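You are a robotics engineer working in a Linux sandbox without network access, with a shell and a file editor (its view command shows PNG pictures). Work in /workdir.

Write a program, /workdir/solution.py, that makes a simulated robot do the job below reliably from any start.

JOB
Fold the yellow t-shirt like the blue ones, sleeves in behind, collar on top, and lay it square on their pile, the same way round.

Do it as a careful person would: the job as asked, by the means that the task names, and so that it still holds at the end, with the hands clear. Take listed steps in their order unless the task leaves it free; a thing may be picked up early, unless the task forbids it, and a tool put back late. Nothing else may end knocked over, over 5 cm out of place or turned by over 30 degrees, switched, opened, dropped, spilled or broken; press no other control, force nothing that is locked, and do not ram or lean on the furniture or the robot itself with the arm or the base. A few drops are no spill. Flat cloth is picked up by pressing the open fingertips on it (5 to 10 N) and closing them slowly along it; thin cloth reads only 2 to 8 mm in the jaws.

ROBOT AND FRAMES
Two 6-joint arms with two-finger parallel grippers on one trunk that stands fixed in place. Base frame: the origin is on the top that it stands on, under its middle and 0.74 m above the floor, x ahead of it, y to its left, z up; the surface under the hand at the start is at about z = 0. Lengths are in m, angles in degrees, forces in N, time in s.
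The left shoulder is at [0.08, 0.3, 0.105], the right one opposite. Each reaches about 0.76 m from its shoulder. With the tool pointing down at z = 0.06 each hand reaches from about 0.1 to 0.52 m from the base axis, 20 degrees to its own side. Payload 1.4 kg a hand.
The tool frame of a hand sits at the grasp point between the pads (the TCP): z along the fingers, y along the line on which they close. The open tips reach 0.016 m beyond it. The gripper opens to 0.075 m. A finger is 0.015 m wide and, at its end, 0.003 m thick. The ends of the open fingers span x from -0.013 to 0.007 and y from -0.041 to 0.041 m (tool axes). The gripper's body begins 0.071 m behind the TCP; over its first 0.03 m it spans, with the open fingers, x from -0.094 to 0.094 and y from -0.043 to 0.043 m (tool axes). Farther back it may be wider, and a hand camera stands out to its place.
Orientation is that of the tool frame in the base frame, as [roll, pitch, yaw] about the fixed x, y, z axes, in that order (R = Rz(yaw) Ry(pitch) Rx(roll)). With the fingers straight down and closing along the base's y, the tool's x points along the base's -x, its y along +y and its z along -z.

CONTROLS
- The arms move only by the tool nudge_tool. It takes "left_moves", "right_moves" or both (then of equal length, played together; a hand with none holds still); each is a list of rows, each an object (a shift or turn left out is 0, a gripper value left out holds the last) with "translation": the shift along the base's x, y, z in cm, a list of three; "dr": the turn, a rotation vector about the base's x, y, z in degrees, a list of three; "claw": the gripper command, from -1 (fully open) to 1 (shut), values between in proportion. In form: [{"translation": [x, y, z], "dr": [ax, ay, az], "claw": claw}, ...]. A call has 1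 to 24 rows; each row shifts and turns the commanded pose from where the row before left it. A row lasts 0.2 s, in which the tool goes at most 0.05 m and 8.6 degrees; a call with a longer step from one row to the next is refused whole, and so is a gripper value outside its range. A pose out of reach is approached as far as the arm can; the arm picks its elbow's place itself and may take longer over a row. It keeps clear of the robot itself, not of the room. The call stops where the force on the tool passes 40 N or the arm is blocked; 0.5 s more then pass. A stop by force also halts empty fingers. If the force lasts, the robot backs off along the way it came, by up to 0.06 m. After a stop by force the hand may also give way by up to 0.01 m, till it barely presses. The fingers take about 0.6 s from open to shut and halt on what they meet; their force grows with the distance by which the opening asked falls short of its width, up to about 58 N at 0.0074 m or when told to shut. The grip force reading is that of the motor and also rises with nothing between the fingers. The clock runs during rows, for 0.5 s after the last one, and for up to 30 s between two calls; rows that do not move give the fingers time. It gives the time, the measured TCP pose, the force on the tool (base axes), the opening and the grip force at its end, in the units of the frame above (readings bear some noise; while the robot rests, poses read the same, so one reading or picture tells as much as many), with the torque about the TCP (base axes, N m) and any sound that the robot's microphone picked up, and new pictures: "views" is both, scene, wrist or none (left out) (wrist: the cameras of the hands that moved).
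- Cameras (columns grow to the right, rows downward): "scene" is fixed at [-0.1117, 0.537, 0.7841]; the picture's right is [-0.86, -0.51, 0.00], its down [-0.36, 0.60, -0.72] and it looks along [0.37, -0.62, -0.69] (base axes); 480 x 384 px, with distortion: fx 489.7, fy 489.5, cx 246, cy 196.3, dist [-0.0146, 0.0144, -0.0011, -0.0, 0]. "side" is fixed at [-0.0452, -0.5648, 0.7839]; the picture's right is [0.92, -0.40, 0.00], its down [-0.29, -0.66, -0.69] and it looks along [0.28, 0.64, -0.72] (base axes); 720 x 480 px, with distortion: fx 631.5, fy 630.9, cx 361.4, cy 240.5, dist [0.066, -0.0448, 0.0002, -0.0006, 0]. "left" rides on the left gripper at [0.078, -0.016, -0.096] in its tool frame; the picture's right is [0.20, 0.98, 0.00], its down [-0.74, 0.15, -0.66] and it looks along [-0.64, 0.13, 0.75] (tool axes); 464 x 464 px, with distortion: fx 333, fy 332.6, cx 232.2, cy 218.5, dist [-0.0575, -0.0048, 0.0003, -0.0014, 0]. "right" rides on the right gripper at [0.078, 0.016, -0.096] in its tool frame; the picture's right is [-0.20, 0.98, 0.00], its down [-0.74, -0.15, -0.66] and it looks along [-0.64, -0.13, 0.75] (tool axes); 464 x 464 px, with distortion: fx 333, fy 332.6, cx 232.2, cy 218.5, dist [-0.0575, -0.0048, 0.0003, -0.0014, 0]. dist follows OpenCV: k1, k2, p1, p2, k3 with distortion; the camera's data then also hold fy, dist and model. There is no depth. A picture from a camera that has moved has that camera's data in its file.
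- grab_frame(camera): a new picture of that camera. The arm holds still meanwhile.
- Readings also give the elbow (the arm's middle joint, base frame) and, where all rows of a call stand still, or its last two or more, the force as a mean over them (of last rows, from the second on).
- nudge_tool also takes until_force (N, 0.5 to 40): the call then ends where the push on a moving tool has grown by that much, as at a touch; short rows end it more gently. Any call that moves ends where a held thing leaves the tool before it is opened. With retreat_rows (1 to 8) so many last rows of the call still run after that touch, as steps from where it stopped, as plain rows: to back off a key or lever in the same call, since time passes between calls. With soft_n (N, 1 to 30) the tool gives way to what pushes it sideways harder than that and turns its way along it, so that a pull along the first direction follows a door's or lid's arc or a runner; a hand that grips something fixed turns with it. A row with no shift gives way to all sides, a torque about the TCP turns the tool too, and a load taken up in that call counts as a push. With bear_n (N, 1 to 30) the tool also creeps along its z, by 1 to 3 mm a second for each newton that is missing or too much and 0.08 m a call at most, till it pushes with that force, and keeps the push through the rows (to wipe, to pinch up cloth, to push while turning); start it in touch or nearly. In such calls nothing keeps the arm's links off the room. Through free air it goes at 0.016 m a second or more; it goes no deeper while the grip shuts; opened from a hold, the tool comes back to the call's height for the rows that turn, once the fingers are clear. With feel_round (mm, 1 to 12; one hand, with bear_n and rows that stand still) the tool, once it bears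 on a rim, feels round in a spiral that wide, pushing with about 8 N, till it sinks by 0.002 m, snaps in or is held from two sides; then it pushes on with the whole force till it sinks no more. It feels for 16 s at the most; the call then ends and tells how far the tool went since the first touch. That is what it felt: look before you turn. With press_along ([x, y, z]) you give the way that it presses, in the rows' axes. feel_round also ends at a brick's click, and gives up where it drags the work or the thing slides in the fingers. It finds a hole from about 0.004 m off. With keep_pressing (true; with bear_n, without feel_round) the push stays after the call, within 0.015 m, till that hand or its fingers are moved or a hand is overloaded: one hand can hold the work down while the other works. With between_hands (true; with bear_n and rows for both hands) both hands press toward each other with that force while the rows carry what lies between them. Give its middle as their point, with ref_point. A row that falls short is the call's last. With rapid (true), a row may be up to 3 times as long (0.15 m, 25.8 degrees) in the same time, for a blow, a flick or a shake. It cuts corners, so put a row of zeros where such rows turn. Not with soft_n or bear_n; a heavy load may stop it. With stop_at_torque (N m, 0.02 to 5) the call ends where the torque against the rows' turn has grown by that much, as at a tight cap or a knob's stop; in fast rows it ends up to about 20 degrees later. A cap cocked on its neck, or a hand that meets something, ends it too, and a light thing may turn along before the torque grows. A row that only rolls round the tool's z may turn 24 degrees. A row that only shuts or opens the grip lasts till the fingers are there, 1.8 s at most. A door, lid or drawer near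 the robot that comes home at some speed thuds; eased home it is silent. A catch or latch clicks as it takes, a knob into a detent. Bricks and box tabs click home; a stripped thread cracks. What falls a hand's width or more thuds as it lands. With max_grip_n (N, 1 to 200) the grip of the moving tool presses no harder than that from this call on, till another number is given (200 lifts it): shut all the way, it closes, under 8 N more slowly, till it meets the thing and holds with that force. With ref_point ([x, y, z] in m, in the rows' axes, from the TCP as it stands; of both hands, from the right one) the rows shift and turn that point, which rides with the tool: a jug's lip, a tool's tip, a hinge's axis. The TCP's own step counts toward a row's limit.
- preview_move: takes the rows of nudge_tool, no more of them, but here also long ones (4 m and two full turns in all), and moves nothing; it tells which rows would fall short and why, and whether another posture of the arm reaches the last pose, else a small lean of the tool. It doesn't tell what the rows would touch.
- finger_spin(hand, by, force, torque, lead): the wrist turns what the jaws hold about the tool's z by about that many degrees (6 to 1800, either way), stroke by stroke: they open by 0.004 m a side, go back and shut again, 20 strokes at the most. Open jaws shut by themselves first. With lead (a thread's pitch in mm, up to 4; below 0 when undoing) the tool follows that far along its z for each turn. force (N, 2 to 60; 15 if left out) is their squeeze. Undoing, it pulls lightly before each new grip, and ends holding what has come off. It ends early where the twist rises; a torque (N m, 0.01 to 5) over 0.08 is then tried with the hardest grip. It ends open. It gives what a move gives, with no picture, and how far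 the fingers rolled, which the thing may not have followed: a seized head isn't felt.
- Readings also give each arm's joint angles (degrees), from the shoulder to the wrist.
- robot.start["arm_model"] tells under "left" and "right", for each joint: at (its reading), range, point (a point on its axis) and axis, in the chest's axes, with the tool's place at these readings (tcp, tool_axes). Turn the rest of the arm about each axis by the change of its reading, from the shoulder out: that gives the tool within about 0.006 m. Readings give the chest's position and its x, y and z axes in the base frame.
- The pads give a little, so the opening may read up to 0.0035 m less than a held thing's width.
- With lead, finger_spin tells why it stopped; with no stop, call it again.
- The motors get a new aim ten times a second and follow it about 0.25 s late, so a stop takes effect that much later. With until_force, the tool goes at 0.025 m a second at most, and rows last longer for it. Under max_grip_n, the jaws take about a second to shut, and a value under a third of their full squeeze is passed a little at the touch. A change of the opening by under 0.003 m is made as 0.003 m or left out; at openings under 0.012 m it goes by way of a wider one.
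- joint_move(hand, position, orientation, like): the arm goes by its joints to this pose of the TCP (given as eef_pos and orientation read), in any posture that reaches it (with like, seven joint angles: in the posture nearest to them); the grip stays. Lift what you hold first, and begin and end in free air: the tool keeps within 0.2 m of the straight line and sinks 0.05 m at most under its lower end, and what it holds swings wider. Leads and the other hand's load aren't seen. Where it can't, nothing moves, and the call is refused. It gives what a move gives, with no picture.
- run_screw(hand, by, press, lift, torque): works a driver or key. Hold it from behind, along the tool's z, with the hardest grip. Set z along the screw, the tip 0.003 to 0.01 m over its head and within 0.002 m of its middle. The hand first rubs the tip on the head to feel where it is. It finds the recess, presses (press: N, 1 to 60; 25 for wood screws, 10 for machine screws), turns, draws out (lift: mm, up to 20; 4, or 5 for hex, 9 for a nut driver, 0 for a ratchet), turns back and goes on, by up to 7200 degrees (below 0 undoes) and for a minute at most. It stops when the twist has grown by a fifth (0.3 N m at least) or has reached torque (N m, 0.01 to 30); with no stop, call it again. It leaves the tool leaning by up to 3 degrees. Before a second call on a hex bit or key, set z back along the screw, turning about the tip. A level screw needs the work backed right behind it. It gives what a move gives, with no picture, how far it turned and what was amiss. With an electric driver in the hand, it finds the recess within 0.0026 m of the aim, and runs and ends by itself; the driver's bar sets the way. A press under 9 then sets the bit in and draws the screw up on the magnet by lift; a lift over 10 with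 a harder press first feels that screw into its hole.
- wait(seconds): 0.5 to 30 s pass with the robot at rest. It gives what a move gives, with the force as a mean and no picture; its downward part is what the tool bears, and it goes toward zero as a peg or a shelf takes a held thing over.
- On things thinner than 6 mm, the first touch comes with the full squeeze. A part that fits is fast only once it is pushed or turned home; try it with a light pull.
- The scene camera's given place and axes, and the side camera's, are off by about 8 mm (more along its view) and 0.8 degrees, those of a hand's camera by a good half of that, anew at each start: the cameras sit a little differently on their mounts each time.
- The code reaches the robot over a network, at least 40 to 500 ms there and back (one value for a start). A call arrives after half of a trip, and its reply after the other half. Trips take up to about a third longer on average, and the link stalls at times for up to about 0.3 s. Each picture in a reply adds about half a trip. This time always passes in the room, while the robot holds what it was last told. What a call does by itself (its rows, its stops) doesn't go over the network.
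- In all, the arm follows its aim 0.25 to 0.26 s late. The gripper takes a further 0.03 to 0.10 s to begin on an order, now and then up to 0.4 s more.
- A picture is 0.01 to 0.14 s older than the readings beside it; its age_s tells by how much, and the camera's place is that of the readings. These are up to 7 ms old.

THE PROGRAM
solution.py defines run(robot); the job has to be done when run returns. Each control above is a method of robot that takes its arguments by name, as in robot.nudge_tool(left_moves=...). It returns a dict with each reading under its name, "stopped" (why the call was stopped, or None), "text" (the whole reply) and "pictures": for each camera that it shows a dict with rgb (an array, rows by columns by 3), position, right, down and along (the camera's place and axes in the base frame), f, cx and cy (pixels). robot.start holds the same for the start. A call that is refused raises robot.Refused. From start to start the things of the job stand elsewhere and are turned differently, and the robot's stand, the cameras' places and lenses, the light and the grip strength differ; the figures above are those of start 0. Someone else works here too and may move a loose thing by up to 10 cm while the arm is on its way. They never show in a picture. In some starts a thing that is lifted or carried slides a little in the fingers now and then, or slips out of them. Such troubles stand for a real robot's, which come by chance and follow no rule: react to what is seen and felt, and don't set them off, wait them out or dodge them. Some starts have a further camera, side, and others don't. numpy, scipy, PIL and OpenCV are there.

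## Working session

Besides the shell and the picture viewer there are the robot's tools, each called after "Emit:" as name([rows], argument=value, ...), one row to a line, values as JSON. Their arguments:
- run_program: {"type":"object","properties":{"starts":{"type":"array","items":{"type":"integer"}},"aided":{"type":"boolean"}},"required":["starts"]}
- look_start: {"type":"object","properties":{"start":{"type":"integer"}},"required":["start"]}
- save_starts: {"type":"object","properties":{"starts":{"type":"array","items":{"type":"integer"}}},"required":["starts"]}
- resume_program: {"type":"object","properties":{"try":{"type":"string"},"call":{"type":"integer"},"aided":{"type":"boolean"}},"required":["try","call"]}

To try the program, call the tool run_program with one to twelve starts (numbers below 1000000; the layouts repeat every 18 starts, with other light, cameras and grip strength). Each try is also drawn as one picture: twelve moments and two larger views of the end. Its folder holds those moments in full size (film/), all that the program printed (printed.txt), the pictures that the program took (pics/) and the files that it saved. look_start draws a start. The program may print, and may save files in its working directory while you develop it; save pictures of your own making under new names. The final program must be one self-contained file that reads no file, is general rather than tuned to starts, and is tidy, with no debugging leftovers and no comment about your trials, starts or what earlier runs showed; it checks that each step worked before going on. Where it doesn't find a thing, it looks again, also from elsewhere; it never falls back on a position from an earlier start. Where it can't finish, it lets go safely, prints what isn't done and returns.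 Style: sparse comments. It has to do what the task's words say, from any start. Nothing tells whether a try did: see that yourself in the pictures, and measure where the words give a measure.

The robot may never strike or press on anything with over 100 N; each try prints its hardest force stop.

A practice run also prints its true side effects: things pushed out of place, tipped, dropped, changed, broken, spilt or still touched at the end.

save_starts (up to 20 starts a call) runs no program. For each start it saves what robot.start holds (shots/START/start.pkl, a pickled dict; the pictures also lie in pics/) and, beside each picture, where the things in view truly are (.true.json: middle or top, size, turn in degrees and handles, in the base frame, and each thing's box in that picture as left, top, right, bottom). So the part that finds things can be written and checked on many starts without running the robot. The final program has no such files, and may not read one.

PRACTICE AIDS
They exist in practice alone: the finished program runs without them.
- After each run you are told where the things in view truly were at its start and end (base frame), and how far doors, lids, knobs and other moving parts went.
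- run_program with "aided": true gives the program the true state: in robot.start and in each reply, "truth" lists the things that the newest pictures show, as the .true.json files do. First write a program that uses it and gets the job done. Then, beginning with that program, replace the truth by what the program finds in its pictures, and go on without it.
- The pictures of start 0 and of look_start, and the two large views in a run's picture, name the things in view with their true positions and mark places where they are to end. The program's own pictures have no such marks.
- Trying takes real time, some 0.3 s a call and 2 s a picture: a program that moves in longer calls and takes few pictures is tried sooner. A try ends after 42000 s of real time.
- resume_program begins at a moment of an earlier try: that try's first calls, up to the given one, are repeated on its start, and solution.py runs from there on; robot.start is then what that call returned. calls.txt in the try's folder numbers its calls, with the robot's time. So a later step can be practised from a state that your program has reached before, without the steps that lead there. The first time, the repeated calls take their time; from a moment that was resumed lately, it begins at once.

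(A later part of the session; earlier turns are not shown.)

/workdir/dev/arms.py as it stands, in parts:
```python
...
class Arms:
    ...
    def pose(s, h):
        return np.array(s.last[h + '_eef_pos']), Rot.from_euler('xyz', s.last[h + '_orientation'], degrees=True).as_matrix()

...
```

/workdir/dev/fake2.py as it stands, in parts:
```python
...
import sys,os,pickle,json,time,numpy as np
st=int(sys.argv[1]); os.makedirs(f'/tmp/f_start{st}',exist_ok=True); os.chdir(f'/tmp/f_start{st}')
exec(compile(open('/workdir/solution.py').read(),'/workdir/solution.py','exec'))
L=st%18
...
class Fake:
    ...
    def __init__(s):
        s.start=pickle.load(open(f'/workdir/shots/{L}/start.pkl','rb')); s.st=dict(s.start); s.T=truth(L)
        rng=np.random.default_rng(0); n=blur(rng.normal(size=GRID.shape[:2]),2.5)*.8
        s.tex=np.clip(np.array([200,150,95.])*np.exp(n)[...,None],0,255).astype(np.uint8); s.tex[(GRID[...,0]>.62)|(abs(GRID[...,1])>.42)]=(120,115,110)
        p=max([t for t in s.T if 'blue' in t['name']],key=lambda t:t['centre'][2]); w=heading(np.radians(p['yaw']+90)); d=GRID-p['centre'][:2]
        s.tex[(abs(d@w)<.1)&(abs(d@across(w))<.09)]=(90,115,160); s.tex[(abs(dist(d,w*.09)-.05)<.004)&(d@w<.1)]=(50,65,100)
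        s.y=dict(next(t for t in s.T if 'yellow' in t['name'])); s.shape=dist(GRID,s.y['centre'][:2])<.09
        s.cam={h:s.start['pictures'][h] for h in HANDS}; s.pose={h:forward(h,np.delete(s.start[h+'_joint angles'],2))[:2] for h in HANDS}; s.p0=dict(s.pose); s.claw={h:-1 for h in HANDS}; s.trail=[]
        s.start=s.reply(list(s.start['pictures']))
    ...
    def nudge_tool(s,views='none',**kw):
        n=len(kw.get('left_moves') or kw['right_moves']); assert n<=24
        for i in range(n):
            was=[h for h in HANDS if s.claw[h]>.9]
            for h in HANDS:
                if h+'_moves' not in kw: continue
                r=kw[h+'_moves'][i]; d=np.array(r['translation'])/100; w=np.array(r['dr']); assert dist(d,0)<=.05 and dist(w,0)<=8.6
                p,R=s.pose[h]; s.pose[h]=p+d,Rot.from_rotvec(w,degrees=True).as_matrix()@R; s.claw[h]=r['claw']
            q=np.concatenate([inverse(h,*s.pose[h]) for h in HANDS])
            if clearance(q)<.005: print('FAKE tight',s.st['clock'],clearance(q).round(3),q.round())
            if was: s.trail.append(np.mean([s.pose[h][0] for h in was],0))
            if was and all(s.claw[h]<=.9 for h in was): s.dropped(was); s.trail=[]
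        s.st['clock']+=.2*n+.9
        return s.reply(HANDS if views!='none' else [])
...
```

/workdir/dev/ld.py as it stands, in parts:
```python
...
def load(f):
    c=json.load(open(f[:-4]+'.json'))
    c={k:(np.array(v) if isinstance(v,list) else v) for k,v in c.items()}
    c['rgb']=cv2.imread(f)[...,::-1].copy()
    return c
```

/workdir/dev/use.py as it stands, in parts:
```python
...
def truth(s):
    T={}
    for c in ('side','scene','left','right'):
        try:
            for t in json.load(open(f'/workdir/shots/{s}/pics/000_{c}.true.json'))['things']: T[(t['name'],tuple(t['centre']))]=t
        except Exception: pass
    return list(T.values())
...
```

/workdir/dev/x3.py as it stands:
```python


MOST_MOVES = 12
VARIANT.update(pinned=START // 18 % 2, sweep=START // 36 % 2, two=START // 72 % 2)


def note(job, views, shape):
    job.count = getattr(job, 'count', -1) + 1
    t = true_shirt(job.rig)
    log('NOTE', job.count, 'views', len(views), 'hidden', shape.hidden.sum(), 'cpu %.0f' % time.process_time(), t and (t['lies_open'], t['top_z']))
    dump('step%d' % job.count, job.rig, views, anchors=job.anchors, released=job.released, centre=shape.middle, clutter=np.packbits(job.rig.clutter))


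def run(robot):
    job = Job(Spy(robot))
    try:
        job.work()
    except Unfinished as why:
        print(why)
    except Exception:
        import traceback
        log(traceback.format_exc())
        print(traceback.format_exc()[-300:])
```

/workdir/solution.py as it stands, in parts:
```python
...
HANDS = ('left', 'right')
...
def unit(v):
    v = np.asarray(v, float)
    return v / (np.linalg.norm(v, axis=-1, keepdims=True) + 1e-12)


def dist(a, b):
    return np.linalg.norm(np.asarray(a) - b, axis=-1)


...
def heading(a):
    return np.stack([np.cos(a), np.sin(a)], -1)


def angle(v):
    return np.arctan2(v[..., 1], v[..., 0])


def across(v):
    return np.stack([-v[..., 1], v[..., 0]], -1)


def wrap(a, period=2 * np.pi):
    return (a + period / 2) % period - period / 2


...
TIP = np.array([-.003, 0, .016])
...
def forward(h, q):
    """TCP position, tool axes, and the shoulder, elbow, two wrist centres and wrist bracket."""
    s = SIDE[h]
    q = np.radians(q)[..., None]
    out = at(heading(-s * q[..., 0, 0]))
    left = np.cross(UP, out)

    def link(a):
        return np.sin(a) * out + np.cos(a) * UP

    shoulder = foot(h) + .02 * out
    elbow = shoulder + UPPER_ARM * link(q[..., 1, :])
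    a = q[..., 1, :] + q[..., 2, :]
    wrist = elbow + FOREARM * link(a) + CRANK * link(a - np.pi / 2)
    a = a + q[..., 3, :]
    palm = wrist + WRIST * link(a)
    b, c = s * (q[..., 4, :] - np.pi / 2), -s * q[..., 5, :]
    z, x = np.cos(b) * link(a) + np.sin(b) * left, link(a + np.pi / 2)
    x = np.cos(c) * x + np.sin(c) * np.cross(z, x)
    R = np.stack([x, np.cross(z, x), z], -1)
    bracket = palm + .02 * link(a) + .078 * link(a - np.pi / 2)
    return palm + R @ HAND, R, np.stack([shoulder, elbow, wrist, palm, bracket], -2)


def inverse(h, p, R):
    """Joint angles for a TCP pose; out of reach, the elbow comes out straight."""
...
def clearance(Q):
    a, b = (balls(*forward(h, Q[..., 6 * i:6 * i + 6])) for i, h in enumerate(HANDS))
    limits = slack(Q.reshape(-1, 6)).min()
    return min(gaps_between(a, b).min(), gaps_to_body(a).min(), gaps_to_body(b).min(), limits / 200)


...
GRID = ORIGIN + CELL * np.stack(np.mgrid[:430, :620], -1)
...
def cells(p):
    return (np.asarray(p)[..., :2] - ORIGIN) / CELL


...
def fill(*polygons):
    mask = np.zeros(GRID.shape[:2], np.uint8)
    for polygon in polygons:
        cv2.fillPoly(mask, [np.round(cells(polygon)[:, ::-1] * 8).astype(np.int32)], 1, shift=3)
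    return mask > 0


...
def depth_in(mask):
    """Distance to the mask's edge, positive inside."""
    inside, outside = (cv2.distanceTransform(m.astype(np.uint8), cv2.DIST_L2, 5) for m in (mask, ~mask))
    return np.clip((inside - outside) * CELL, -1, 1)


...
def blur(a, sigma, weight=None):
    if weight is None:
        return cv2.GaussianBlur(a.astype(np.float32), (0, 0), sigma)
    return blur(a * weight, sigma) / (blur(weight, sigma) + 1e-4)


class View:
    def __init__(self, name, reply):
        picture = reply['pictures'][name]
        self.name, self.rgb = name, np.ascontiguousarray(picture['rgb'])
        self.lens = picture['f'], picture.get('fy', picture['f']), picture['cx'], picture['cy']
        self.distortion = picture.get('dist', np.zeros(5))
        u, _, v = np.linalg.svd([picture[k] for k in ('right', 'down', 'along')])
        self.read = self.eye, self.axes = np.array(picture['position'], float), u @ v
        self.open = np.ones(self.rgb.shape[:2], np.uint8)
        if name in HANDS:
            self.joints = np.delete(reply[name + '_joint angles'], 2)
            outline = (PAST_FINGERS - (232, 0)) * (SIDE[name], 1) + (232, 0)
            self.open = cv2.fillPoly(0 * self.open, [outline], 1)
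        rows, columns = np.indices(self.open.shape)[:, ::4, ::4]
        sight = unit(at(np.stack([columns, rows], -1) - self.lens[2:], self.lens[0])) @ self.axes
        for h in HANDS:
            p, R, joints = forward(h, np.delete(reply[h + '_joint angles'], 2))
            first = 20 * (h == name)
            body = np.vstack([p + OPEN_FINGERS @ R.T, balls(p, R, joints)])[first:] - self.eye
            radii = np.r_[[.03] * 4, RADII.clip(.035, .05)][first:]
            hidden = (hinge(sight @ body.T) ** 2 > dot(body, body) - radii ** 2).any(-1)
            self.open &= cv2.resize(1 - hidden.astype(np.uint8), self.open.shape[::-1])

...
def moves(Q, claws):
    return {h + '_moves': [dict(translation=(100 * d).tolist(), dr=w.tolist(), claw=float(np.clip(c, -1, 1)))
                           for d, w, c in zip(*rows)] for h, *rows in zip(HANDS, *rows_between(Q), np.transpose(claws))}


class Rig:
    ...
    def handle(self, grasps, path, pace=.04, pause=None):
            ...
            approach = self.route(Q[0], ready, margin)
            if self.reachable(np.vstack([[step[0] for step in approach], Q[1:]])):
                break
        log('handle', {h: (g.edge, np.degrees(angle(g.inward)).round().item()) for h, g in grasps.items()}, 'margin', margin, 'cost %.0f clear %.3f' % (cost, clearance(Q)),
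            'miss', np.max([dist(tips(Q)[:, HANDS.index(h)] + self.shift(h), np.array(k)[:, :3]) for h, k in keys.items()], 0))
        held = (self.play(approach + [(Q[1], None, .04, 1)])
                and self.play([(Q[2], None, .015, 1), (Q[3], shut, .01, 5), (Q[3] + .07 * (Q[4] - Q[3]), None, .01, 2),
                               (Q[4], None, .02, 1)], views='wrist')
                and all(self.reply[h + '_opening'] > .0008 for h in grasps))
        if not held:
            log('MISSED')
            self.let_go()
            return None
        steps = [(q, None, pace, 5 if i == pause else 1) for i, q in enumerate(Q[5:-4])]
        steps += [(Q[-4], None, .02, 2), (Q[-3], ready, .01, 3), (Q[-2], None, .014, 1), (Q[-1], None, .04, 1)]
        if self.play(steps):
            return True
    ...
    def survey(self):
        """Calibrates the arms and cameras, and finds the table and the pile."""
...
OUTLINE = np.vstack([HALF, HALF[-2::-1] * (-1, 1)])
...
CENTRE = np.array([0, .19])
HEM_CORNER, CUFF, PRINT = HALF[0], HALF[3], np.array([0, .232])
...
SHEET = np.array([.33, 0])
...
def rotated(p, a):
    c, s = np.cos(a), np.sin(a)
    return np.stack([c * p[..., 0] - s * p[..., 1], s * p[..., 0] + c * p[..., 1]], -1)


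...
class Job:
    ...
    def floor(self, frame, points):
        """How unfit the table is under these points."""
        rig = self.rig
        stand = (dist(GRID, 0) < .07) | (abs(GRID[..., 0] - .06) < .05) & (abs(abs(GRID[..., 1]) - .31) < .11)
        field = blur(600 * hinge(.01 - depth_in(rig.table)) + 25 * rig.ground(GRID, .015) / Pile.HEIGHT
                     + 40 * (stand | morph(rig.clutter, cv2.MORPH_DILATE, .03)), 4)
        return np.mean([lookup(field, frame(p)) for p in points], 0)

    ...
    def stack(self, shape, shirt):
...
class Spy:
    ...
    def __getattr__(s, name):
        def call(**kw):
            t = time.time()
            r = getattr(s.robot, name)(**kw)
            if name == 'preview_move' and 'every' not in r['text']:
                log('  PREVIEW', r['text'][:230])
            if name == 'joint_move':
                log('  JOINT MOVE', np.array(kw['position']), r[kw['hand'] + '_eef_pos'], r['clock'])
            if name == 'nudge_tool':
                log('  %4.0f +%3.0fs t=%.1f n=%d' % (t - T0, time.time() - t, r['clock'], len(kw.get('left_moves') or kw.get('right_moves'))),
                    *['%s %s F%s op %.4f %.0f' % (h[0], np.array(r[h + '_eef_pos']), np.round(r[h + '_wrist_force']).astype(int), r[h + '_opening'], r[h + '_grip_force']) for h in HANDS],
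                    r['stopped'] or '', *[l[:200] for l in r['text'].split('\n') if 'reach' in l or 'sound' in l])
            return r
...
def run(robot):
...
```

```bash
cd /workdir; cat > dev/fake3.py <<'E'
"""Stand-in with an origami cloth, to catch crashes and bad plans before a slow try."""
import sys,os,pickle,json,time,glob,numpy as np
st=int(sys.argv[1]); os.makedirs(f'/tmp/f_start{st}',exist_ok=True); os.chdir(f'/tmp/f_start{st}')
for f in glob.glob('*'): os.remove(f)
exec(compile(open('/workdir/solution.py').read(),'/workdir/solution.py','exec'))
L=st%18; FAULT=float(sys.argv[2]) if len(sys.argv)>2 else 0
def truth(s):
    T={}
    for c in ('side','scene'):
        for t in json.load(open(f'/workdir/shots/{s}/pics/000_{c}.true.json'))['things']: T[(t['name'],tuple(t['centre']))]=t
    return list(T.values())
class Fake:
    class Refused(Exception): pass
    def __init__(s):
        s.start=pickle.load(open(f'/workdir/shots/{L}/start.pkl','rb')); s.st=dict(s.start); s.T=truth(L)
        s.rng=rng=np.random.default_rng(st); n=blur(rng.normal(size=GRID.shape[:2]),2.5)*.8
        table=(GRID[...,0]<.64)&(abs(GRID[...,1])<.42)
        for f in glob.glob('/workdir/runs/0*/survey.pkl'):
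            if int(f.split('start')[1].split('/')[0].split('_')[0])%18==L: table=depth_in(np.unpackbits(pickle.load(open(f,'rb'))['table'])[:table.size].reshape(table.shape)>0)>-.01
        s.tex=np.clip(np.array([200,150,95.])*np.exp(n)[...,None],0,255).astype(np.uint8); s.tex[~table]=(120,115,110)
        p=max([t for t in s.T if 'blue' in t['name']],key=lambda t:t['centre'][2]); s.w=w=heading(np.radians(p['yaw']+90)); s.pc=np.array(p['centre'][:2]); d=GRID-s.pc
        s.top=0*s.tex; s.top[(abs(d@w)<.092)&(abs(d@across(w))<.082)]=(90,115,160); s.top[(abs(dist(d,w*.09)-.05)<.004)&(d@w<.092)]=(50,65,100)
        s.y=dict(next(t for t in s.T if 'yellow' in t['name']))
        s.M=GRID[fill(OUTLINE-CENTRE+SHEET)]-SHEET+CENTRE; s.X=np.array(s.y['centre'][:2])+rotated((s.M-CENTRE)*.5,rng.uniform(0,7)); s.up=0*s.M[:,0]-1; s.z=0*s.up; s.onpile=False
        s.pose={h:forward(h,np.delete(s.start[h+'_joint angles'],2))[:2] for h in HANDS}; s.p0=dict(s.pose); s.claw={h:-1 for h in HANDS}; s.trail=[]; s.held={}
        s.start=s.reply(list(s.start['pictures']))
    def reply(s,cams):
        r=dict(s.st,stopped=None,text='',pictures={},truth=[s.y])
        for h in HANDS:
            p,R=s.pose[h]; r[h+'_joint angles']=np.insert(inverse(h,p,R),2,0).tolist(); r[h+'_eef_pos']=p.tolist(); r[h+'_opening']=max(.003*(h in s.held),(1-s.claw[h])*.0375)
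        if not cams: return r
        tex=s.tex.copy(); top=s.top.copy(); o=np.argsort(s.z,kind='stable'); col=np.where(((abs(s.M-PRINT)<(.033,.01)).all(1)&(s.up>0))[:,None],(200,60,45),(190,145,42))[o]
        for a,b in product((0,1),(0,1)):
            i=np.floor(cells(s.X[o])).astype(int)+(a,b); (top if s.onpile else tex)[i[:,0].clip(0,429),i[:,1].clip(0,619)]=col
        for c in cams:
            pic=dict(s.st['pictures'][c],dist=np.zeros(5))
            if c in HANDS:
                (p,R),(p0,R0)=s.pose[c],s.p0[c]; pic['position']=p+R@R0.T@(np.array(pic['position'])-p0)
                for k in ('right','down','along'): pic[k]=R@R0.T@pic[k]
            v,u=np.indices(pic['rgb'].shape[:2]); d=np.stack([(u-pic['cx'])/pic['f'],(v-pic['cy'])/pic['fy'],0*u+1],-1)@np.array([pic[k] for k in('right','down','along')])
            im=[]
            for t,z in ((tex,0.002),(top,.04)):
                P=cells(pic['position']-d*(pic['position'][2]-z)/np.minimum(d[...,2:],-.01)).astype(np.float32); im.append(cv2.remap(t,P[...,1],P[...,0],int(z<.01)))
            pic['rgb']=np.where(im[1].any(-1,keepdims=True),im[1],im[0]); r['pictures'][c]=pic
        return r
    def tip(s,h): return s.pose[h][0]+s.pose[h][1]@TIP
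    def preview_move(s,**kw): return dict(text='every row is in reach')
    def joint_move(s,**kw): return s.reply([])
    def wait(s,**kw): return s.reply([])
    def nudge_tool(s,views='none',**kw):
        n=len(kw.get('left_moves') or kw['right_moves']); assert n<=24; worst=1
        for i in range(n):
            for h in HANDS:
                if h+'_moves' not in kw: continue
                r=kw[h+'_moves'][i]; d=np.array(r['translation'])/100; w=np.array(r['dr']); assert dist(d,0)<=.05 and dist(w,0)<=8.6
                p,R=s.pose[h]; s.pose[h]=p+d,Rot.from_rotvec(w,degrees=True).as_matrix()@R
                if r['claw']>.97>=s.claw[h]:
                    e=dist(s.X,s.tip(h)[:2])
                    if e.min()<.015 and s.rng.random()>FAULT:
                        k=np.nonzero(e<e.min()+.003)[0]; s.held[h]=k[s.z[k].argmax()],s.tip(h)[:2],s.pose[h][1][:2,1]
                s.claw[h]=r['claw']
            q=np.concatenate([inverse(h,*s.pose[h]) for h in HANDS]); worst=min(worst,clearance(q))
            if s.held:
                s.trail.append(np.mean([s.tip(h) for h in s.held],0))
                if all(s.claw[h]<=.9 for h in s.held): s.dropped(np.array(s.trail)); s.trail=[]; s.held={}
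        if worst<.003: print('FAKE tight',round(s.st['clock']),worst.round(3))
        s.st['clock']+=.2*n+.9
        return s.reply(HANDS if views!='none' else [])
    def dropped(s,T):
        hs=list(s.held); K=[s.held[h][0] for h in hs]; P=np.array([s.tip(h)[:2] for h in hs]); P0=np.array([s.held[h][1] for h in hs])
        if dist(P,P0).max()<.02 and T[:,2].max()<.08: return
        V=unit(T[np.nonzero(T[:,2]>T[-1,2]+.06)[0][-1] if T[:,2].max()>T[-1,2]+.06 else 0,:2]-P.mean(0))
        if dist(P.mean(0),s.pc)<.14 and len(hs)==1 and T[:,2].max()<.31:
            v=unit(s.X.mean(0)-P0[0]); v=s.held[hs[0]][2]*np.sign(s.held[hs[0]][2]@v); v=unit(v); j=unit(s.pose[hs[0]][1][:2,1]); j=j*np.sign(j@V)
            turned=s.pose[hs[0]][1][:2,1]@V*(s.held[hs[0]][2]@v)<0; d=s.X-P0[0]
            s.X=P[0]+np.outer(d@v,j)+np.outer(d@across(v),across(j))*(-1 if turned else 1); s.onpile=True
            if turned: s.up*=-1; s.z*=-1
        elif T[:,2].max()<.21:
            if len(hs)==2:
                m=(P+P0)/2; n=across(unit(m[1]-m[0])) if dist(*m)>.2 else unit((P0-P).sum(0)); n=n*np.sign(n@(P0-P).sum(0))
            else: n=unit(P0[0]-P[0])
            e=(s.X-(P+P0).mean(0)/2)@n; k=e>0; s.X=s.X-2*np.outer(e*k,n); s.up[k]*=-1; s.z[k]=2*s.z.max()+1-s.z[k]
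        elif len(hs)==1:
            d=s.M-s.M[K[0]]; a=wrap(angle(d)-angle(CENTRE-s.M[K[0]])); r=dist(d,0); b=np.arcsin(np.sin(a*7))*.13
            s.X=P[0]+np.outer(r*np.cos(b),V)+np.outer(r*np.sin(b),across(V)); s.up=0*r-1; s.z=0*r; s.onpile=False
        else:
            A,B=s.M[K]; l=unit(B-A); U=unit(P[1]-P[0]); W=across(U)*np.sign(across(U)@V); d=s.M-(A+B)/2; b=d@across(l)
            s.X=P.mean(0)+np.outer(d@l,U)+np.outer(abs(b),W); s.up=np.sign(b)*np.sign(across(U)@V); s.z=np.sign(b)*s.rng.choice((1,-1))+1.; s.onpile=False
            if abs(dist(A,B)-dist(*P))>.03: print('FAKE span',dist(A,B).round(3),dist(*P).round(3))
    def grab_frame(s,camera): return s.reply([camera])
t=time.time(); f=Fake(); run(f); d=f.X-f.pc; k=dist(f.M,(0,.35)).argmin()
print('START',st,'clock %.0f cpu %.0f'%(f.st['clock'],time.time()-t),'u',np.percentile(d@across(f.w),(0,100)).round(3),'v',np.percentile(d@f.w,(0,100)).round(3),'collar',(d[k]@np.array([across(f.w),f.w]).T).round(3),'up',f.up[k],'top',f.z[k]==f.z.max())
E
export OMP_NUM_THREADS=1 OPENBLAS_NUM_THREADS=1; (python3 dev/fake3.py 10 & python3 dev/fake3.py 126; wait); grep -v '^  ' /tmp/f_start10/log.txt | cut -c1-260
```

```text
FAKE tight 94 -0.011
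START 10 clock 232 cpu 20 u [-0.092  0.1  ] v [-0.106  0.105] collar [0.002 0.07 ] up -1.0 top False
FAKE tight 70 0.003
FAKE span 0.235 0.276
FAKE span 0.239 0.275
the t-shirt could not be folded neatly and stacked
START 126 clock 367 cpu 33 u [-0.232  0.153] v [-0.336  0.105] collar [ 0.119 -0.124] up 1.0 top False
NOTE 0 views 4 hidden 0 cpu 8 (0.23, 0.082)
LIE area 0.030 error 23.2 flap 0.53 size [0.972 0.749] print 0 face 0
LAY span 0.000 cost 0.1
handle {'right': (array([ 0.22 , -0.072]), 133.0)} margin 0.012 cost 33 clear 0.014 miss [0. 0. 0. 0. 0. 0. 0. 0. 0. 0. 0. 0. 0. 0. 0. 0. 0. 0. 0.]
NOTE 1 views 4 hidden 0 cpu 10 (0.23, 0.082)
LIE area 0.036 error 18.9 flap 0.52 size [0.944 0.99 ] print 0 face 0
TIPS length 0.435
LAY span 0.425 cost 1.0
handle {'left': (array([0.14 , 0.118]), -36.0), 'right': (array([ 0.518, -0.098]), 148.0)} margin 0.012 cost 14 clear 0.011 miss [0. 0. 0. 0. 0. 0. 0. 0. 0. 0. 0. 0. 0. 0. 0. 0. 0. 0. 0.]
NOTE 2 views 4 hidden 0 cpu 12 (0.23, 0.082)
LIE area 0.090 error 1.6 flap 0.29 size [0.999 0.996] print 0 face 0
SIDE LAY cost 8.5 span 0.279 face 0 [ 0.16 -0.22] [-0.643  0.766] [0.766 0.643]
handle {'left': (array([0.292, 0.094]), -85.0), 'right': (array([ 0.054, -0.082]), -19.0)} margin 0.012 cost 62 clear 0.011 miss [0.    0.    0.    0.    0.    0.    0.    0.    0.    0.001 0.    0.    0.    0.    0.    0.    0.    0.    0.   ]
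NOTE 3 views 4 hidden 0 cpu 14 (0.23, 0.082)
LIE area 0.119 error 2.2 flap 0.00 size [0.994 0.992] print 0 face -1
FOLD SIDE -1 [array([-0.133, -0.002]), array([-0.217,  0.287])]
handle {'left': (array([ 0.06 , -0.102]), 13.0), 'right': (array([ 0.254, -0.332]), 59.0)} margin 0.012 cost 46 clear 0.012 miss [0. 0. 0. 0. 0. 0. 0. 0. 0. 0. 0. 0. 0. 0.]
NOTE 4 views 4 hidden 0 cpu 16 (0.23, 0.082)
FOLD SIDE 1 [array([0.145, 0.003]), array([0.227, 0.283])]
handle {'left': (array([0.468, 0.074]), -149.0), 'right': (array([ 0.506, -0.216]), 176.0)} margin 0.012 cost 40 clear 0.022 miss [0.001 0.    0.    0.    0.    0.    0.    0.    0.    0.    0.    0.    0.    0.   ]
NOTE 5 views 4 hidden 0 cpu 18 (0.23, 0.082)
STRIP length 0.377 
 [[-0.071 -0.075 -0.077 -0.079 -0.081 -0.083 -0.086 -0.087 -0.089 -0.091 -0.093 -0.096]
 [ 0.072  0.074  0.076  0.078  0.081  0.084  0.085  0.087  0.09   0.091  0.093  0.095]]
HALF
handle {'right': (array([ 0.374, -0.278]), 114.0)} margin 0.012 cost 20 clear 0.037 miss [0. 0. 0. 0. 0. 0. 0. 0. 0. 0. 0. 0. 0. 0.]
NOTE 6 views 4 hidden 0 cpu 20 (0.23, 0.082)
STRIP length 0.207 
 [[-0.084 -0.085 -0.087 -0.091 -0.093 -0.095 -0.097]
 [ 0.083  0.086  0.088  0.09   0.093  0.094  0.096]]
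CARRY left cost 0.0 turn -47
handle {'left': (array([ 0.305, -0.121]), 114.0)} margin 0.012 cost 16 clear 0.040 miss [0.    0.    0.    0.    0.    0.    0.    0.    0.    0.    0.    0.    0.001 0.    0.    0.    0.    0.    0.    0.   ]
NOTE 7 views 4 hidden 0 cpu 21 (0.23, 0.082)
STRIP length 0.199 
 [[-0.082 -0.084 -0.086 -0.089 -0.091 -0.093 -0.093]
 [ 0.081  0.084  0.086  0.088  0.091  0.092  0.094]]
ON PILE [[-0.09  -0.084  0.092  0.098]
 [-0.09  -0.086  0.107  0.114]]
```

```bash
cd /workdir; ls; wc -l src/*.py dev/x3.py dev/fake3.py
```

```text
__pycache__
dev
mk.sh
mk2.sh
pics
runs
shots
solution.py
src
start0
v
  130 src/a_kin.py
  209 src/b_plan.py
  244 src/c_cam.py
  232 src/d_rig.py
  158 src/e_shirt.py
  336 src/f_job.py
   23 dev/x3.py
   92 dev/fake3.py
 1424 total
```

```bash
cd /workdir; cat src/f_job.py
```

```text
# The job: spread the t-shirt face down, fold in both sides, fold the hem onto the collar, turn it over onto the pile.

class Frame:
    """Axes on the table; also takes arrays of them."""

    def __init__(self, origin, u, v):
        self.origin, self.u, self.v = origin, u, v

    def __call__(self, p):
        return self.origin + self.direction(p)

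    def __getitem__(self, i):
        return Frame(self.origin[i], self.u[i], self.v[i])

    def direction(self, d):
        return d[0] * self.u + d[1] * self.v

    def own(self, p):
        return (p - self.origin) @ np.array([self.u, self.v]).T


def upright(origin, v):
    return Frame(origin, -across(v), v)


def lay_frames():
    """Every way to lay a held edge down: its middle, its direction from right to left, and the way the cloth trails."""
    x, y, a, s = (g.ravel() for g in np.meshgrid(np.arange(.06, .6, .02), np.arange(-.44, .45, .02),
                                                 np.radians(np.arange(-30, 211, 10)), (1, -1)))
    return Frame(np.c_[x, y], heading(a), s[:, None] * across(heading(a)))


def lattice(width, first, last):
    return list(product(np.linspace(-.5, .5, 5) * width, np.linspace(first, last, 7)))


def mirrored(p, on, normal):
    return p - 2 * ((p - on) @ normal) * normal


class Job:
    def __init__(self, robot):
        self.rig = Rig(robot)
        self.place, self.anchors, self.released, self.moves = None, [], [], 0
        self.folds = (.08, .093) if VARIANT['two'] else (.067, .097)

    def observe(self, radius=.28, height=None):
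        rig = self.rig
        views = rig.look(dist(GRID, self.place) < radius)
        for _ in range(4):
            shape = Shape(rig, views, height)
            if shape.area < .01:
                region = rig.table
            elif len(views) == 2:
                region = shape.depth > -.04
            elif shape.hidden.sum() > 25 and len(views) < 8:
                region = morph(shape.hidden, cv2.MORPH_DILATE, .025)
            else:
                break
            views += rig.look(region, views)
        else:
            raise Unfinished('the yellow t-shirt was not found')
        pile = Pile(views, rig.table)
        if pile.whole and abs(np.sort(pile.size) - np.sort(rig.pile.size)).max() < .012 and not shape.mask[
                morph(pile.mask, cv2.MORPH_DILATE, .008)].any():
            pile.way = max((pile.way, -pile.way, across(pile.way), -across(pile.way)), key=rig.pile.way.dot)
            pile.size, rig.pile = rig.pile.size, pile
        self.place = shape.middle
        note(self, views, shape)
        return shape

    def floor(self, frame, points):
        """How unfit the table is under these points."""
        rig = self.rig
        stand = (dist(GRID, 0) < .07) | (abs(GRID[..., 0] - .06) < .05) & (abs(abs(GRID[..., 1]) - .31) < .11)
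        field = blur(600 * hinge(.01 - depth_in(rig.table)) + 25 * rig.ground(GRID, .015) / Pile.HEIGHT
                     + 40 * (stand | morph(rig.clutter, cv2.MORPH_DILATE, .03)), 4)
        return np.mean([lookup(field, frame(p)) for p in points], 0)

    def side_fold(self, s):
        """A point of the line on which one side is folded in, and that line's outward normal."""
        hem, top = self.folds
        return np.array([s * hem, 0]), unit((s * .365, hem - top))

    def folding_cost(self, shirt):
        """How hard it is to fold a t-shirt that lies in this frame and to bring it to the pile."""
        cost = 3 * self.floor(shirt, lattice(.19, 0, .38)) + self.floor(
            shirt, [p * (s, 1) for s in (1, -1) for p in (*HALF[:5], np.array([.143, .1]), np.array([.17, .28]))])
        for s in (1, -1):
            ends = [POINTS[name, s][0] - (s * BITE, 0) for name in ('hem', 'cuff')]
            cost = cost + easiest(([shirt(p) for p in ends], [shirt.u] * 2),
                                  ([shirt(mirrored(p, *self.side_fold(s))) for p in ends], [shirt.u] * 2))
        if VARIANT['two']:
            cost = cost + easiest(*(([shirt((s * .075, v)) for s in (1, -1)], [None] * 2) for v in (.01, .35)))
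        else:
            cost = cost + easiest(*(([shirt((0, v))], [shirt.v]) for v in (.01, .36)))
        return cost + np.minimum(*(self.carrying_cost(h, shirt((0, .2)), shirt.v)[0] for h in HANDS))

    def carrying_cost(self, h, held, v):
        pile = self.rig.pile
        end = pile.middle - .08 * pile.way
        roll, turn = wrist_turn(h, held, v, end, angle(pile.way) - angle(-v))
        return roll + reach_cost(h, held, v) + reach_cost(h, end, pile.way) + reach_cost(h, end + .15 * pile.way), turn

    def laying_cost(self, frames, grasps, span, length):
        ends = [frames((SIDE[h] * span / 2, 0)) for h in grasps]
        cost = holding_cost(tuple(grasps), ends, [frames.direction((-SIDE[h] * span, .4)) for h in grasps])
        starts = [p + (length + .05) * frames.v for p in ends]
        for h, p in zip(grasps, starts):
            r = dist(p, foot(h)[:2])
            cost += (hinge(r - .58) / .03) ** 2 + (hinge(.2 - r) / .03) ** 2 + (hinge(.07 - p[:, 0]) / .03) ** 2
        if len(grasps) == 2:
            cost += crossing_cost(*starts) + .3 * self.swing(grasps, frames.u) ** 2
        return cost

    @staticmethod
    def swing(grasps, u):
        return wrap(angle(u) - np.pi / 2) - wrap(angle(grasps['left'].held - grasps['right'].held) - np.pi / 2)

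    @staticmethod
    def assign(grasps, *later):
        stations = [([g.held for g in grasps], [g.inward for g in grasps]), *later]
        hands = min(choices(len(grasps)), key=lambda hands: sum(holding_cost(hands, *s) for s in stations) + sum(
            dist(g.held, foot(h)[:2]) for h, g in zip(hands, grasps)))
        return {h: grasps[hands.index(h)] for h in HANDS if h in hands}

    def act(self, grasps, path, **style):
        self.moves += 1
        if self.moves > MOST_MOVES:
            raise Unfinished('the t-shirt could not be folded neatly and stacked')
        done = self.rig.handle(grasps, path, **style)
        if done is not None:
            self.released = [p[:2] for p, _ in path[-1].values()]
        return done

    def lay(self, grasps, span, length, frame):
        """Lifts the cloth till it hangs free, then draws it down onto the table."""
        two = len(grasps) == 2
        middle = np.mean([g.held for g in grasps.values()], 0)
        half = (grasps['left'].held - grasps['right'].held) / 2 if two else 0 * frame.u
        swing = self.swing(grasps, frame.u) if two else 0
        start, top, path = frame((0, length + .05)), length + .03, []

        def add(m, z, t):
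            arm = heading(angle(half) + swing * t) * (dist(half, 0) * (1 - t) + span / 2 * t)
            path.append({})
            for h, g in grasps.items():
                goal = frame.direction((-.7 * SIDE[h] * two, 1))
                twist = swing + wrap(angle(goal) - angle(g.inward) - swing, np.pi)
                jaws, p = rotated(g.inward, twist * t), m + SIDE[h] * arm
                path[-1][h] = at(p, max(z, self.rig.ground(p, .03) + .01)), jaws * np.sign(jaws @ goal if z < .02 else 1)

        for t in np.linspace(0, 1, 6)[1:]:
            add(middle + (start - middle) * t ** 1.5, .05 + (top - .05) * min(1, 1.25 * t), t)
        for t in np.linspace(0, 1, 6)[1:]:
            add(start + (frame((0, .045)) - start) * t, top + (.035 - top) * t, 1)
        add(frame.origin, .01, 1)
        done = self.act(grasps, path)
        if done is not None:
            self.place = frame((0, length / 2))
        return done

    def lay_out(self, grasps, span, length):
        """Lays the cloth where both hands can get at its corners."""
        frames = lay_frames()
        cost = self.laying_cost(frames, grasps, span, length) + 1.5 * dist(frames((0, length / 2)), (.27, 0))
        cost += self.floor(frames, lattice(max(.17, .85 * span), .01, length))
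        pairs = [[(s * span / 2, 0), (s * .115, .275)] for s in (1, -1)] if span else [[(0, 0), (0, length)]]
        for pair in pairs:
            cost += easiest(([frames(p) for p in pair], [None] * 2))
        log('LAY', 'span %.3f cost %.1f' % (span, cost.min()))
        return self.lay(grasps, span, length, frames[cost.argmin()])

    def plan_side_lay(self, lie, s):
        """Cost, grasps, span and frame for hanging the t-shirt from one side's hem corner and cuff, or None."""
        found = [lie.grasp((name, s)) for name in ('hem', 'cuff')]
        if not all(found):
            return None
        (first, hem), (second, cuff) = found
        grasps = self.assign([first, second])
        line = unit(cuff - hem) * (1 if grasps['left'] is second else -1)
        own = Frame((hem + cuff) / 2, line, across(line) * np.sign(across(line) @ (CENTRE - hem)))
        frames, span = lay_frames(), dist(hem, cuff)
        shirts = Frame(frames(own.own(np.zeros(2))), *(frames.direction(own.own(own.origin + d)) for d in np.eye(2)))
        cost = self.laying_cost(frames, grasps, span, .41) + self.folding_cost(shirts)
        cost += 12 * (dot(across(shirts.u), shirts.v) * lie.face() > 0)
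        best = cost.argmin()
        messy = any(dist(g.edge, p) < .06 for g in grasps.values() for p in self.released)
        total = cost[best] + 4 * messy + easiest(([first.held, second.held], [first.inward, second.inward]))
        return total, grasps, span, frames[best], [(p, shirts[best](p)) for p in (hem, cuff)]

    def hang_by_side(self, lie):
        plans = [plan for plan in (self.plan_side_lay(lie, s) for s in (1, -1)) if plan and plan[0] < 70]
        if plans:
            cost, grasps, span, frame, anchors = min(plans, key=lambda plan: plan[0])
            log('SIDE LAY cost %.1f span %.3f face' % (cost, span), lie.face(), frame.origin, frame.u, frame.v)
            if self.lay(grasps, span, .41, frame):
                self.anchors = anchors
        return bool(plans)

    def hang_by_pair(self, lie):
        """Hangs the t-shirt from two known points, such that one side's hem corner and cuff come to lie free."""
        found = [g for g in map(lie.grasp, POINTS) if g]
        options = []
        for (first, a), (second, b) in combinations(found, 2):
            normal = across(unit(b - a))
            free = max(min(exposure(POINTS[name, s][0], normal, (a - CENTRE) @ normal) for name in ('hem', 'cuff'))
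                       for s in (1, -1))
            again = sum(dist(g.edge, p) < .05 for g in (first, second) for p in self.released)
            cost = easiest(([first.held, second.held], [first.inward, second.inward]))
            if dist(a, b) > .22 and free > .012 and cost < 25:
                length = abs((OUTLINE - a) @ normal).max()
                options.append((cost + 5 * again ** 2 - 100 * min(free, .05), [first, second], dist(a, b), length))
        if options:
            _, grasps, span, length = min(options, key=lambda o: o[0])
            log('PAIR')
            self.lay_out(self.assign(grasps), min(span, .425), length)
        return bool(options)

    def hang_by_tips(self, shape):
        """The end that hangs lowest is a corner, and what hangs lowest from a corner is the one opposite."""
        cost = .3 * shape.bluntness() + self.rig.ground(shape.rim, .04) + .004 * np.minimum(
            *(reach_cost(h, shape.rim) for h in HANDS))
        if not self.released:
            return self.lay_out(self.assign([shape.grasp(shape.rim[cost.argmin()])]), 0, .42)
        near = shape.rim[(dist(shape.rim, self.released[0]) + cost).argmin()]
        far = shape.rim[(cost - np.min([dist(shape.rim, p) for p in self.released], 0)).argmin()]
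        ends = [shape.grasp(p) for p in (near, far)]
        log('TIPS', 'length %.3f' % dist(near, far))
        if len(self.released) == 1 and dist(near, far) > (.35 if self.drapes > 1 else .415) and easiest(
                ([g.held for g in ends], [g.inward for g in ends])) < 25:
            return self.lay_out(self.assign(ends), min(dist(near, far) - .008, .425), .27)
        return self.lay_out(self.assign(ends[1:]), 0, .44)

    def spread(self, shape):
        """Works on till the t-shirt lies flat and face down. Returns its shape and frame."""
        self.drapes, side_lays = 0, 0
        while True:
            lie, self.anchors = Lie(shape, self.anchors), []
            known = lie.error < .012 and shape.area > .056
            v = heading(lie.turn + np.pi / 2)
            shirt = upright(lie.origin - v * CENTRE[1] * lie.size[1], v)
            log('LIE area %.3f error %.1f flap %.2f size' % (shape.area, 1000 * lie.error, lie.flap), lie.size, 'print', len(shape.print), 'face', lie.face())
            if known and not shape.printed and lie.flap < .1 and lie.size.min() > .88 and self.folding_cost(shirt) < 60:
                return shape, shirt
            if known and (self.hang_by_side(lie) or self.hang_by_pair(lie)):
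                self.drapes = 0
            elif self.hang_by_tips(shape):
                self.drapes = self.drapes + 1 if len(self.released) == 1 else 0
            shape = self.observe()

    def fold_over(self, grasps, on, normal, height):
        """Takes the grasped points over a line, to their mirror images."""
        ends = [mirrored(g.held, on, normal) for g in grasps]
        grasps = self.assign(grasps, (ends, [mirrored(g.inward, 0, normal) for g in grasps]))
        path = []
        for t in np.linspace(0, 1, 7)[1:]:
            path.append({})
            for h, g in grasps.items():
                d, goal = (g.held - on) @ normal, mirrored(g.inward, 0, normal)
                p, jaws = g.held - 2 * t * d * normal, rotated(g.inward, t * wrap(angle(goal) - angle(g.inward), np.pi))
                z = max(self.rig.ground(g.held) * (1 - t), self.rig.ground(p, .02)) + height + .9 * d * np.sin(np.pi * t)
                path[-1][h] = at(p, z), jaws * np.sign(jaws @ goal if t == 1 else 1)
        return self.act(grasps, path, pace=.025)

    def fold_side(self, shape, shirt, s):
        on, normal = self.side_fold(s)
        on, normal = shirt(on), shirt.direction(normal)
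        grasps = [shape.grasp(shape.tip(shirt(POINTS[name, s][0]), shirt.direction(out), .055), -.6 * normal)
                  for name, out in (('hem', (s * .75, -.66)), ('cuff', (s * .96, .27)))]
        log('FOLD SIDE', s, [shirt.own(g.edge) for g in grasps])
        return self.fold_over(grasps, on, normal, .011)

    def strip(self, shape, shirt):
        """The frame of the folded cloth, set on its lower edge, with its edges at every centimetre up from there."""
        for _ in range(2):
            u, v = shirt.own(shape.points).T
            levels = np.arange(np.percentile(v, 2), np.percentile(v, 97), .01)
            edges = np.array([np.percentile(u[abs(v - level) < .006], (0, 100)) for level in levels])
            inner = slice(2, -2)
            slope, middle = np.polyfit(levels[inner], edges[inner].mean(1), 1)
            low, high = np.percentile(v[abs(u - middle - slope * v) < .055], (.3, 99.7))
            shirt = upright(shirt((middle + slope * low, low)), shirt.direction(unit((slope, 1))))
        log('STRIP length %.3f' % (high - low), '\n', edges[::3].T)
        return shirt, high - low, edges

    def fold(self, shape, shirt):
        sides = sorted((1, -1), key=lambda s: min(dist(shirt((s * .15, .15)), p) for p in self.released))
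        for s in sides:
            for _ in range(3):
                done = self.fold_side(shape, shirt, s)
                shape = self.observe(.26)
                if done is not None:
                    break
        shirt, length, edges = self.strip(shape, shirt)
        for _ in range(3):
            if VARIANT['two']:
                grasps = [shape.grasp(shape.tip(shirt((s * .08, 0)), shirt.direction((s * .7, -.7)))) for s in (1, -1)]
            else:
                grasps = [Grasp(shape.rim[dist(shape.rim, shirt((0, -.01))).argmin()], shirt.v)]
            log('HALF')
            done = self.fold_over(grasps, shirt((0, length - .204)), -shirt.v, .02)
            shape = self.observe(.2)
            if done is not None:
                break
        return shape, shirt

    def stack(self, shape, shirt):
        rig = self.rig
        packet, length, edges = self.strip(shape, shirt)
        grasp = Grasp(packet.origin, packet.v)
        h = min(HANDS, key=lambda h: self.carrying_cost(h, grasp.held, packet.v)[0])
        cost, turn = self.carrying_cost(h, grasp.held, packet.v)
        way, hang, top = rig.pile.way, length - BITE, Pile.HEIGHT
        end = rig.pile.middle - way * (length / 2 - BITE)
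        log('CARRY', h, 'cost %.1f turn %.0f' % (cost, np.degrees(turn)))
        lifted, start = grasp.held + .6 * hang * packet.v, end + (hang + .015) * way
        stops = [(at(grasp.held + (lifted - grasp.held) * t ** 1.5, .02 + (hang + .03) * t), packet.v) for t in (.33, .67, 1)]
        stops += [(at(lifted + (start - lifted) * t, hang + top + .035), rotated(packet.v, turn * t)) for t in (.25, .5, .75, 1)]
        stops += [(at(start + (end + .03 * way - start) * t, top + hang + (.035 - hang) * t), -way) for t in (0, .33, .67, 1)]
        stops += [(at(end, top + .016), way)]
        done = self.act({h: grasp}, [{h: stop} for stop in stops], pace=.03)
        if done is not None:
            self.place = rig.pile.middle
        shape = self.observe(.2, top + .008 if done else None)
        if done is None:
            return self.stack(shape, packet)
        self.strip(shape, upright(rig.pile.middle, way))
        log('ON PILE', np.percentile(upright(rig.pile.middle, way).own(shape.points), (0, 1, 99, 100), axis=0).T)

    def work(self):
        shape = Shape(self.rig, self.rig.survey())
        self.place = shape.middle if shape.area else np.array([.3, 0])
        self.stack(*self.fold(*self.spread(self.observe(.2))))
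```

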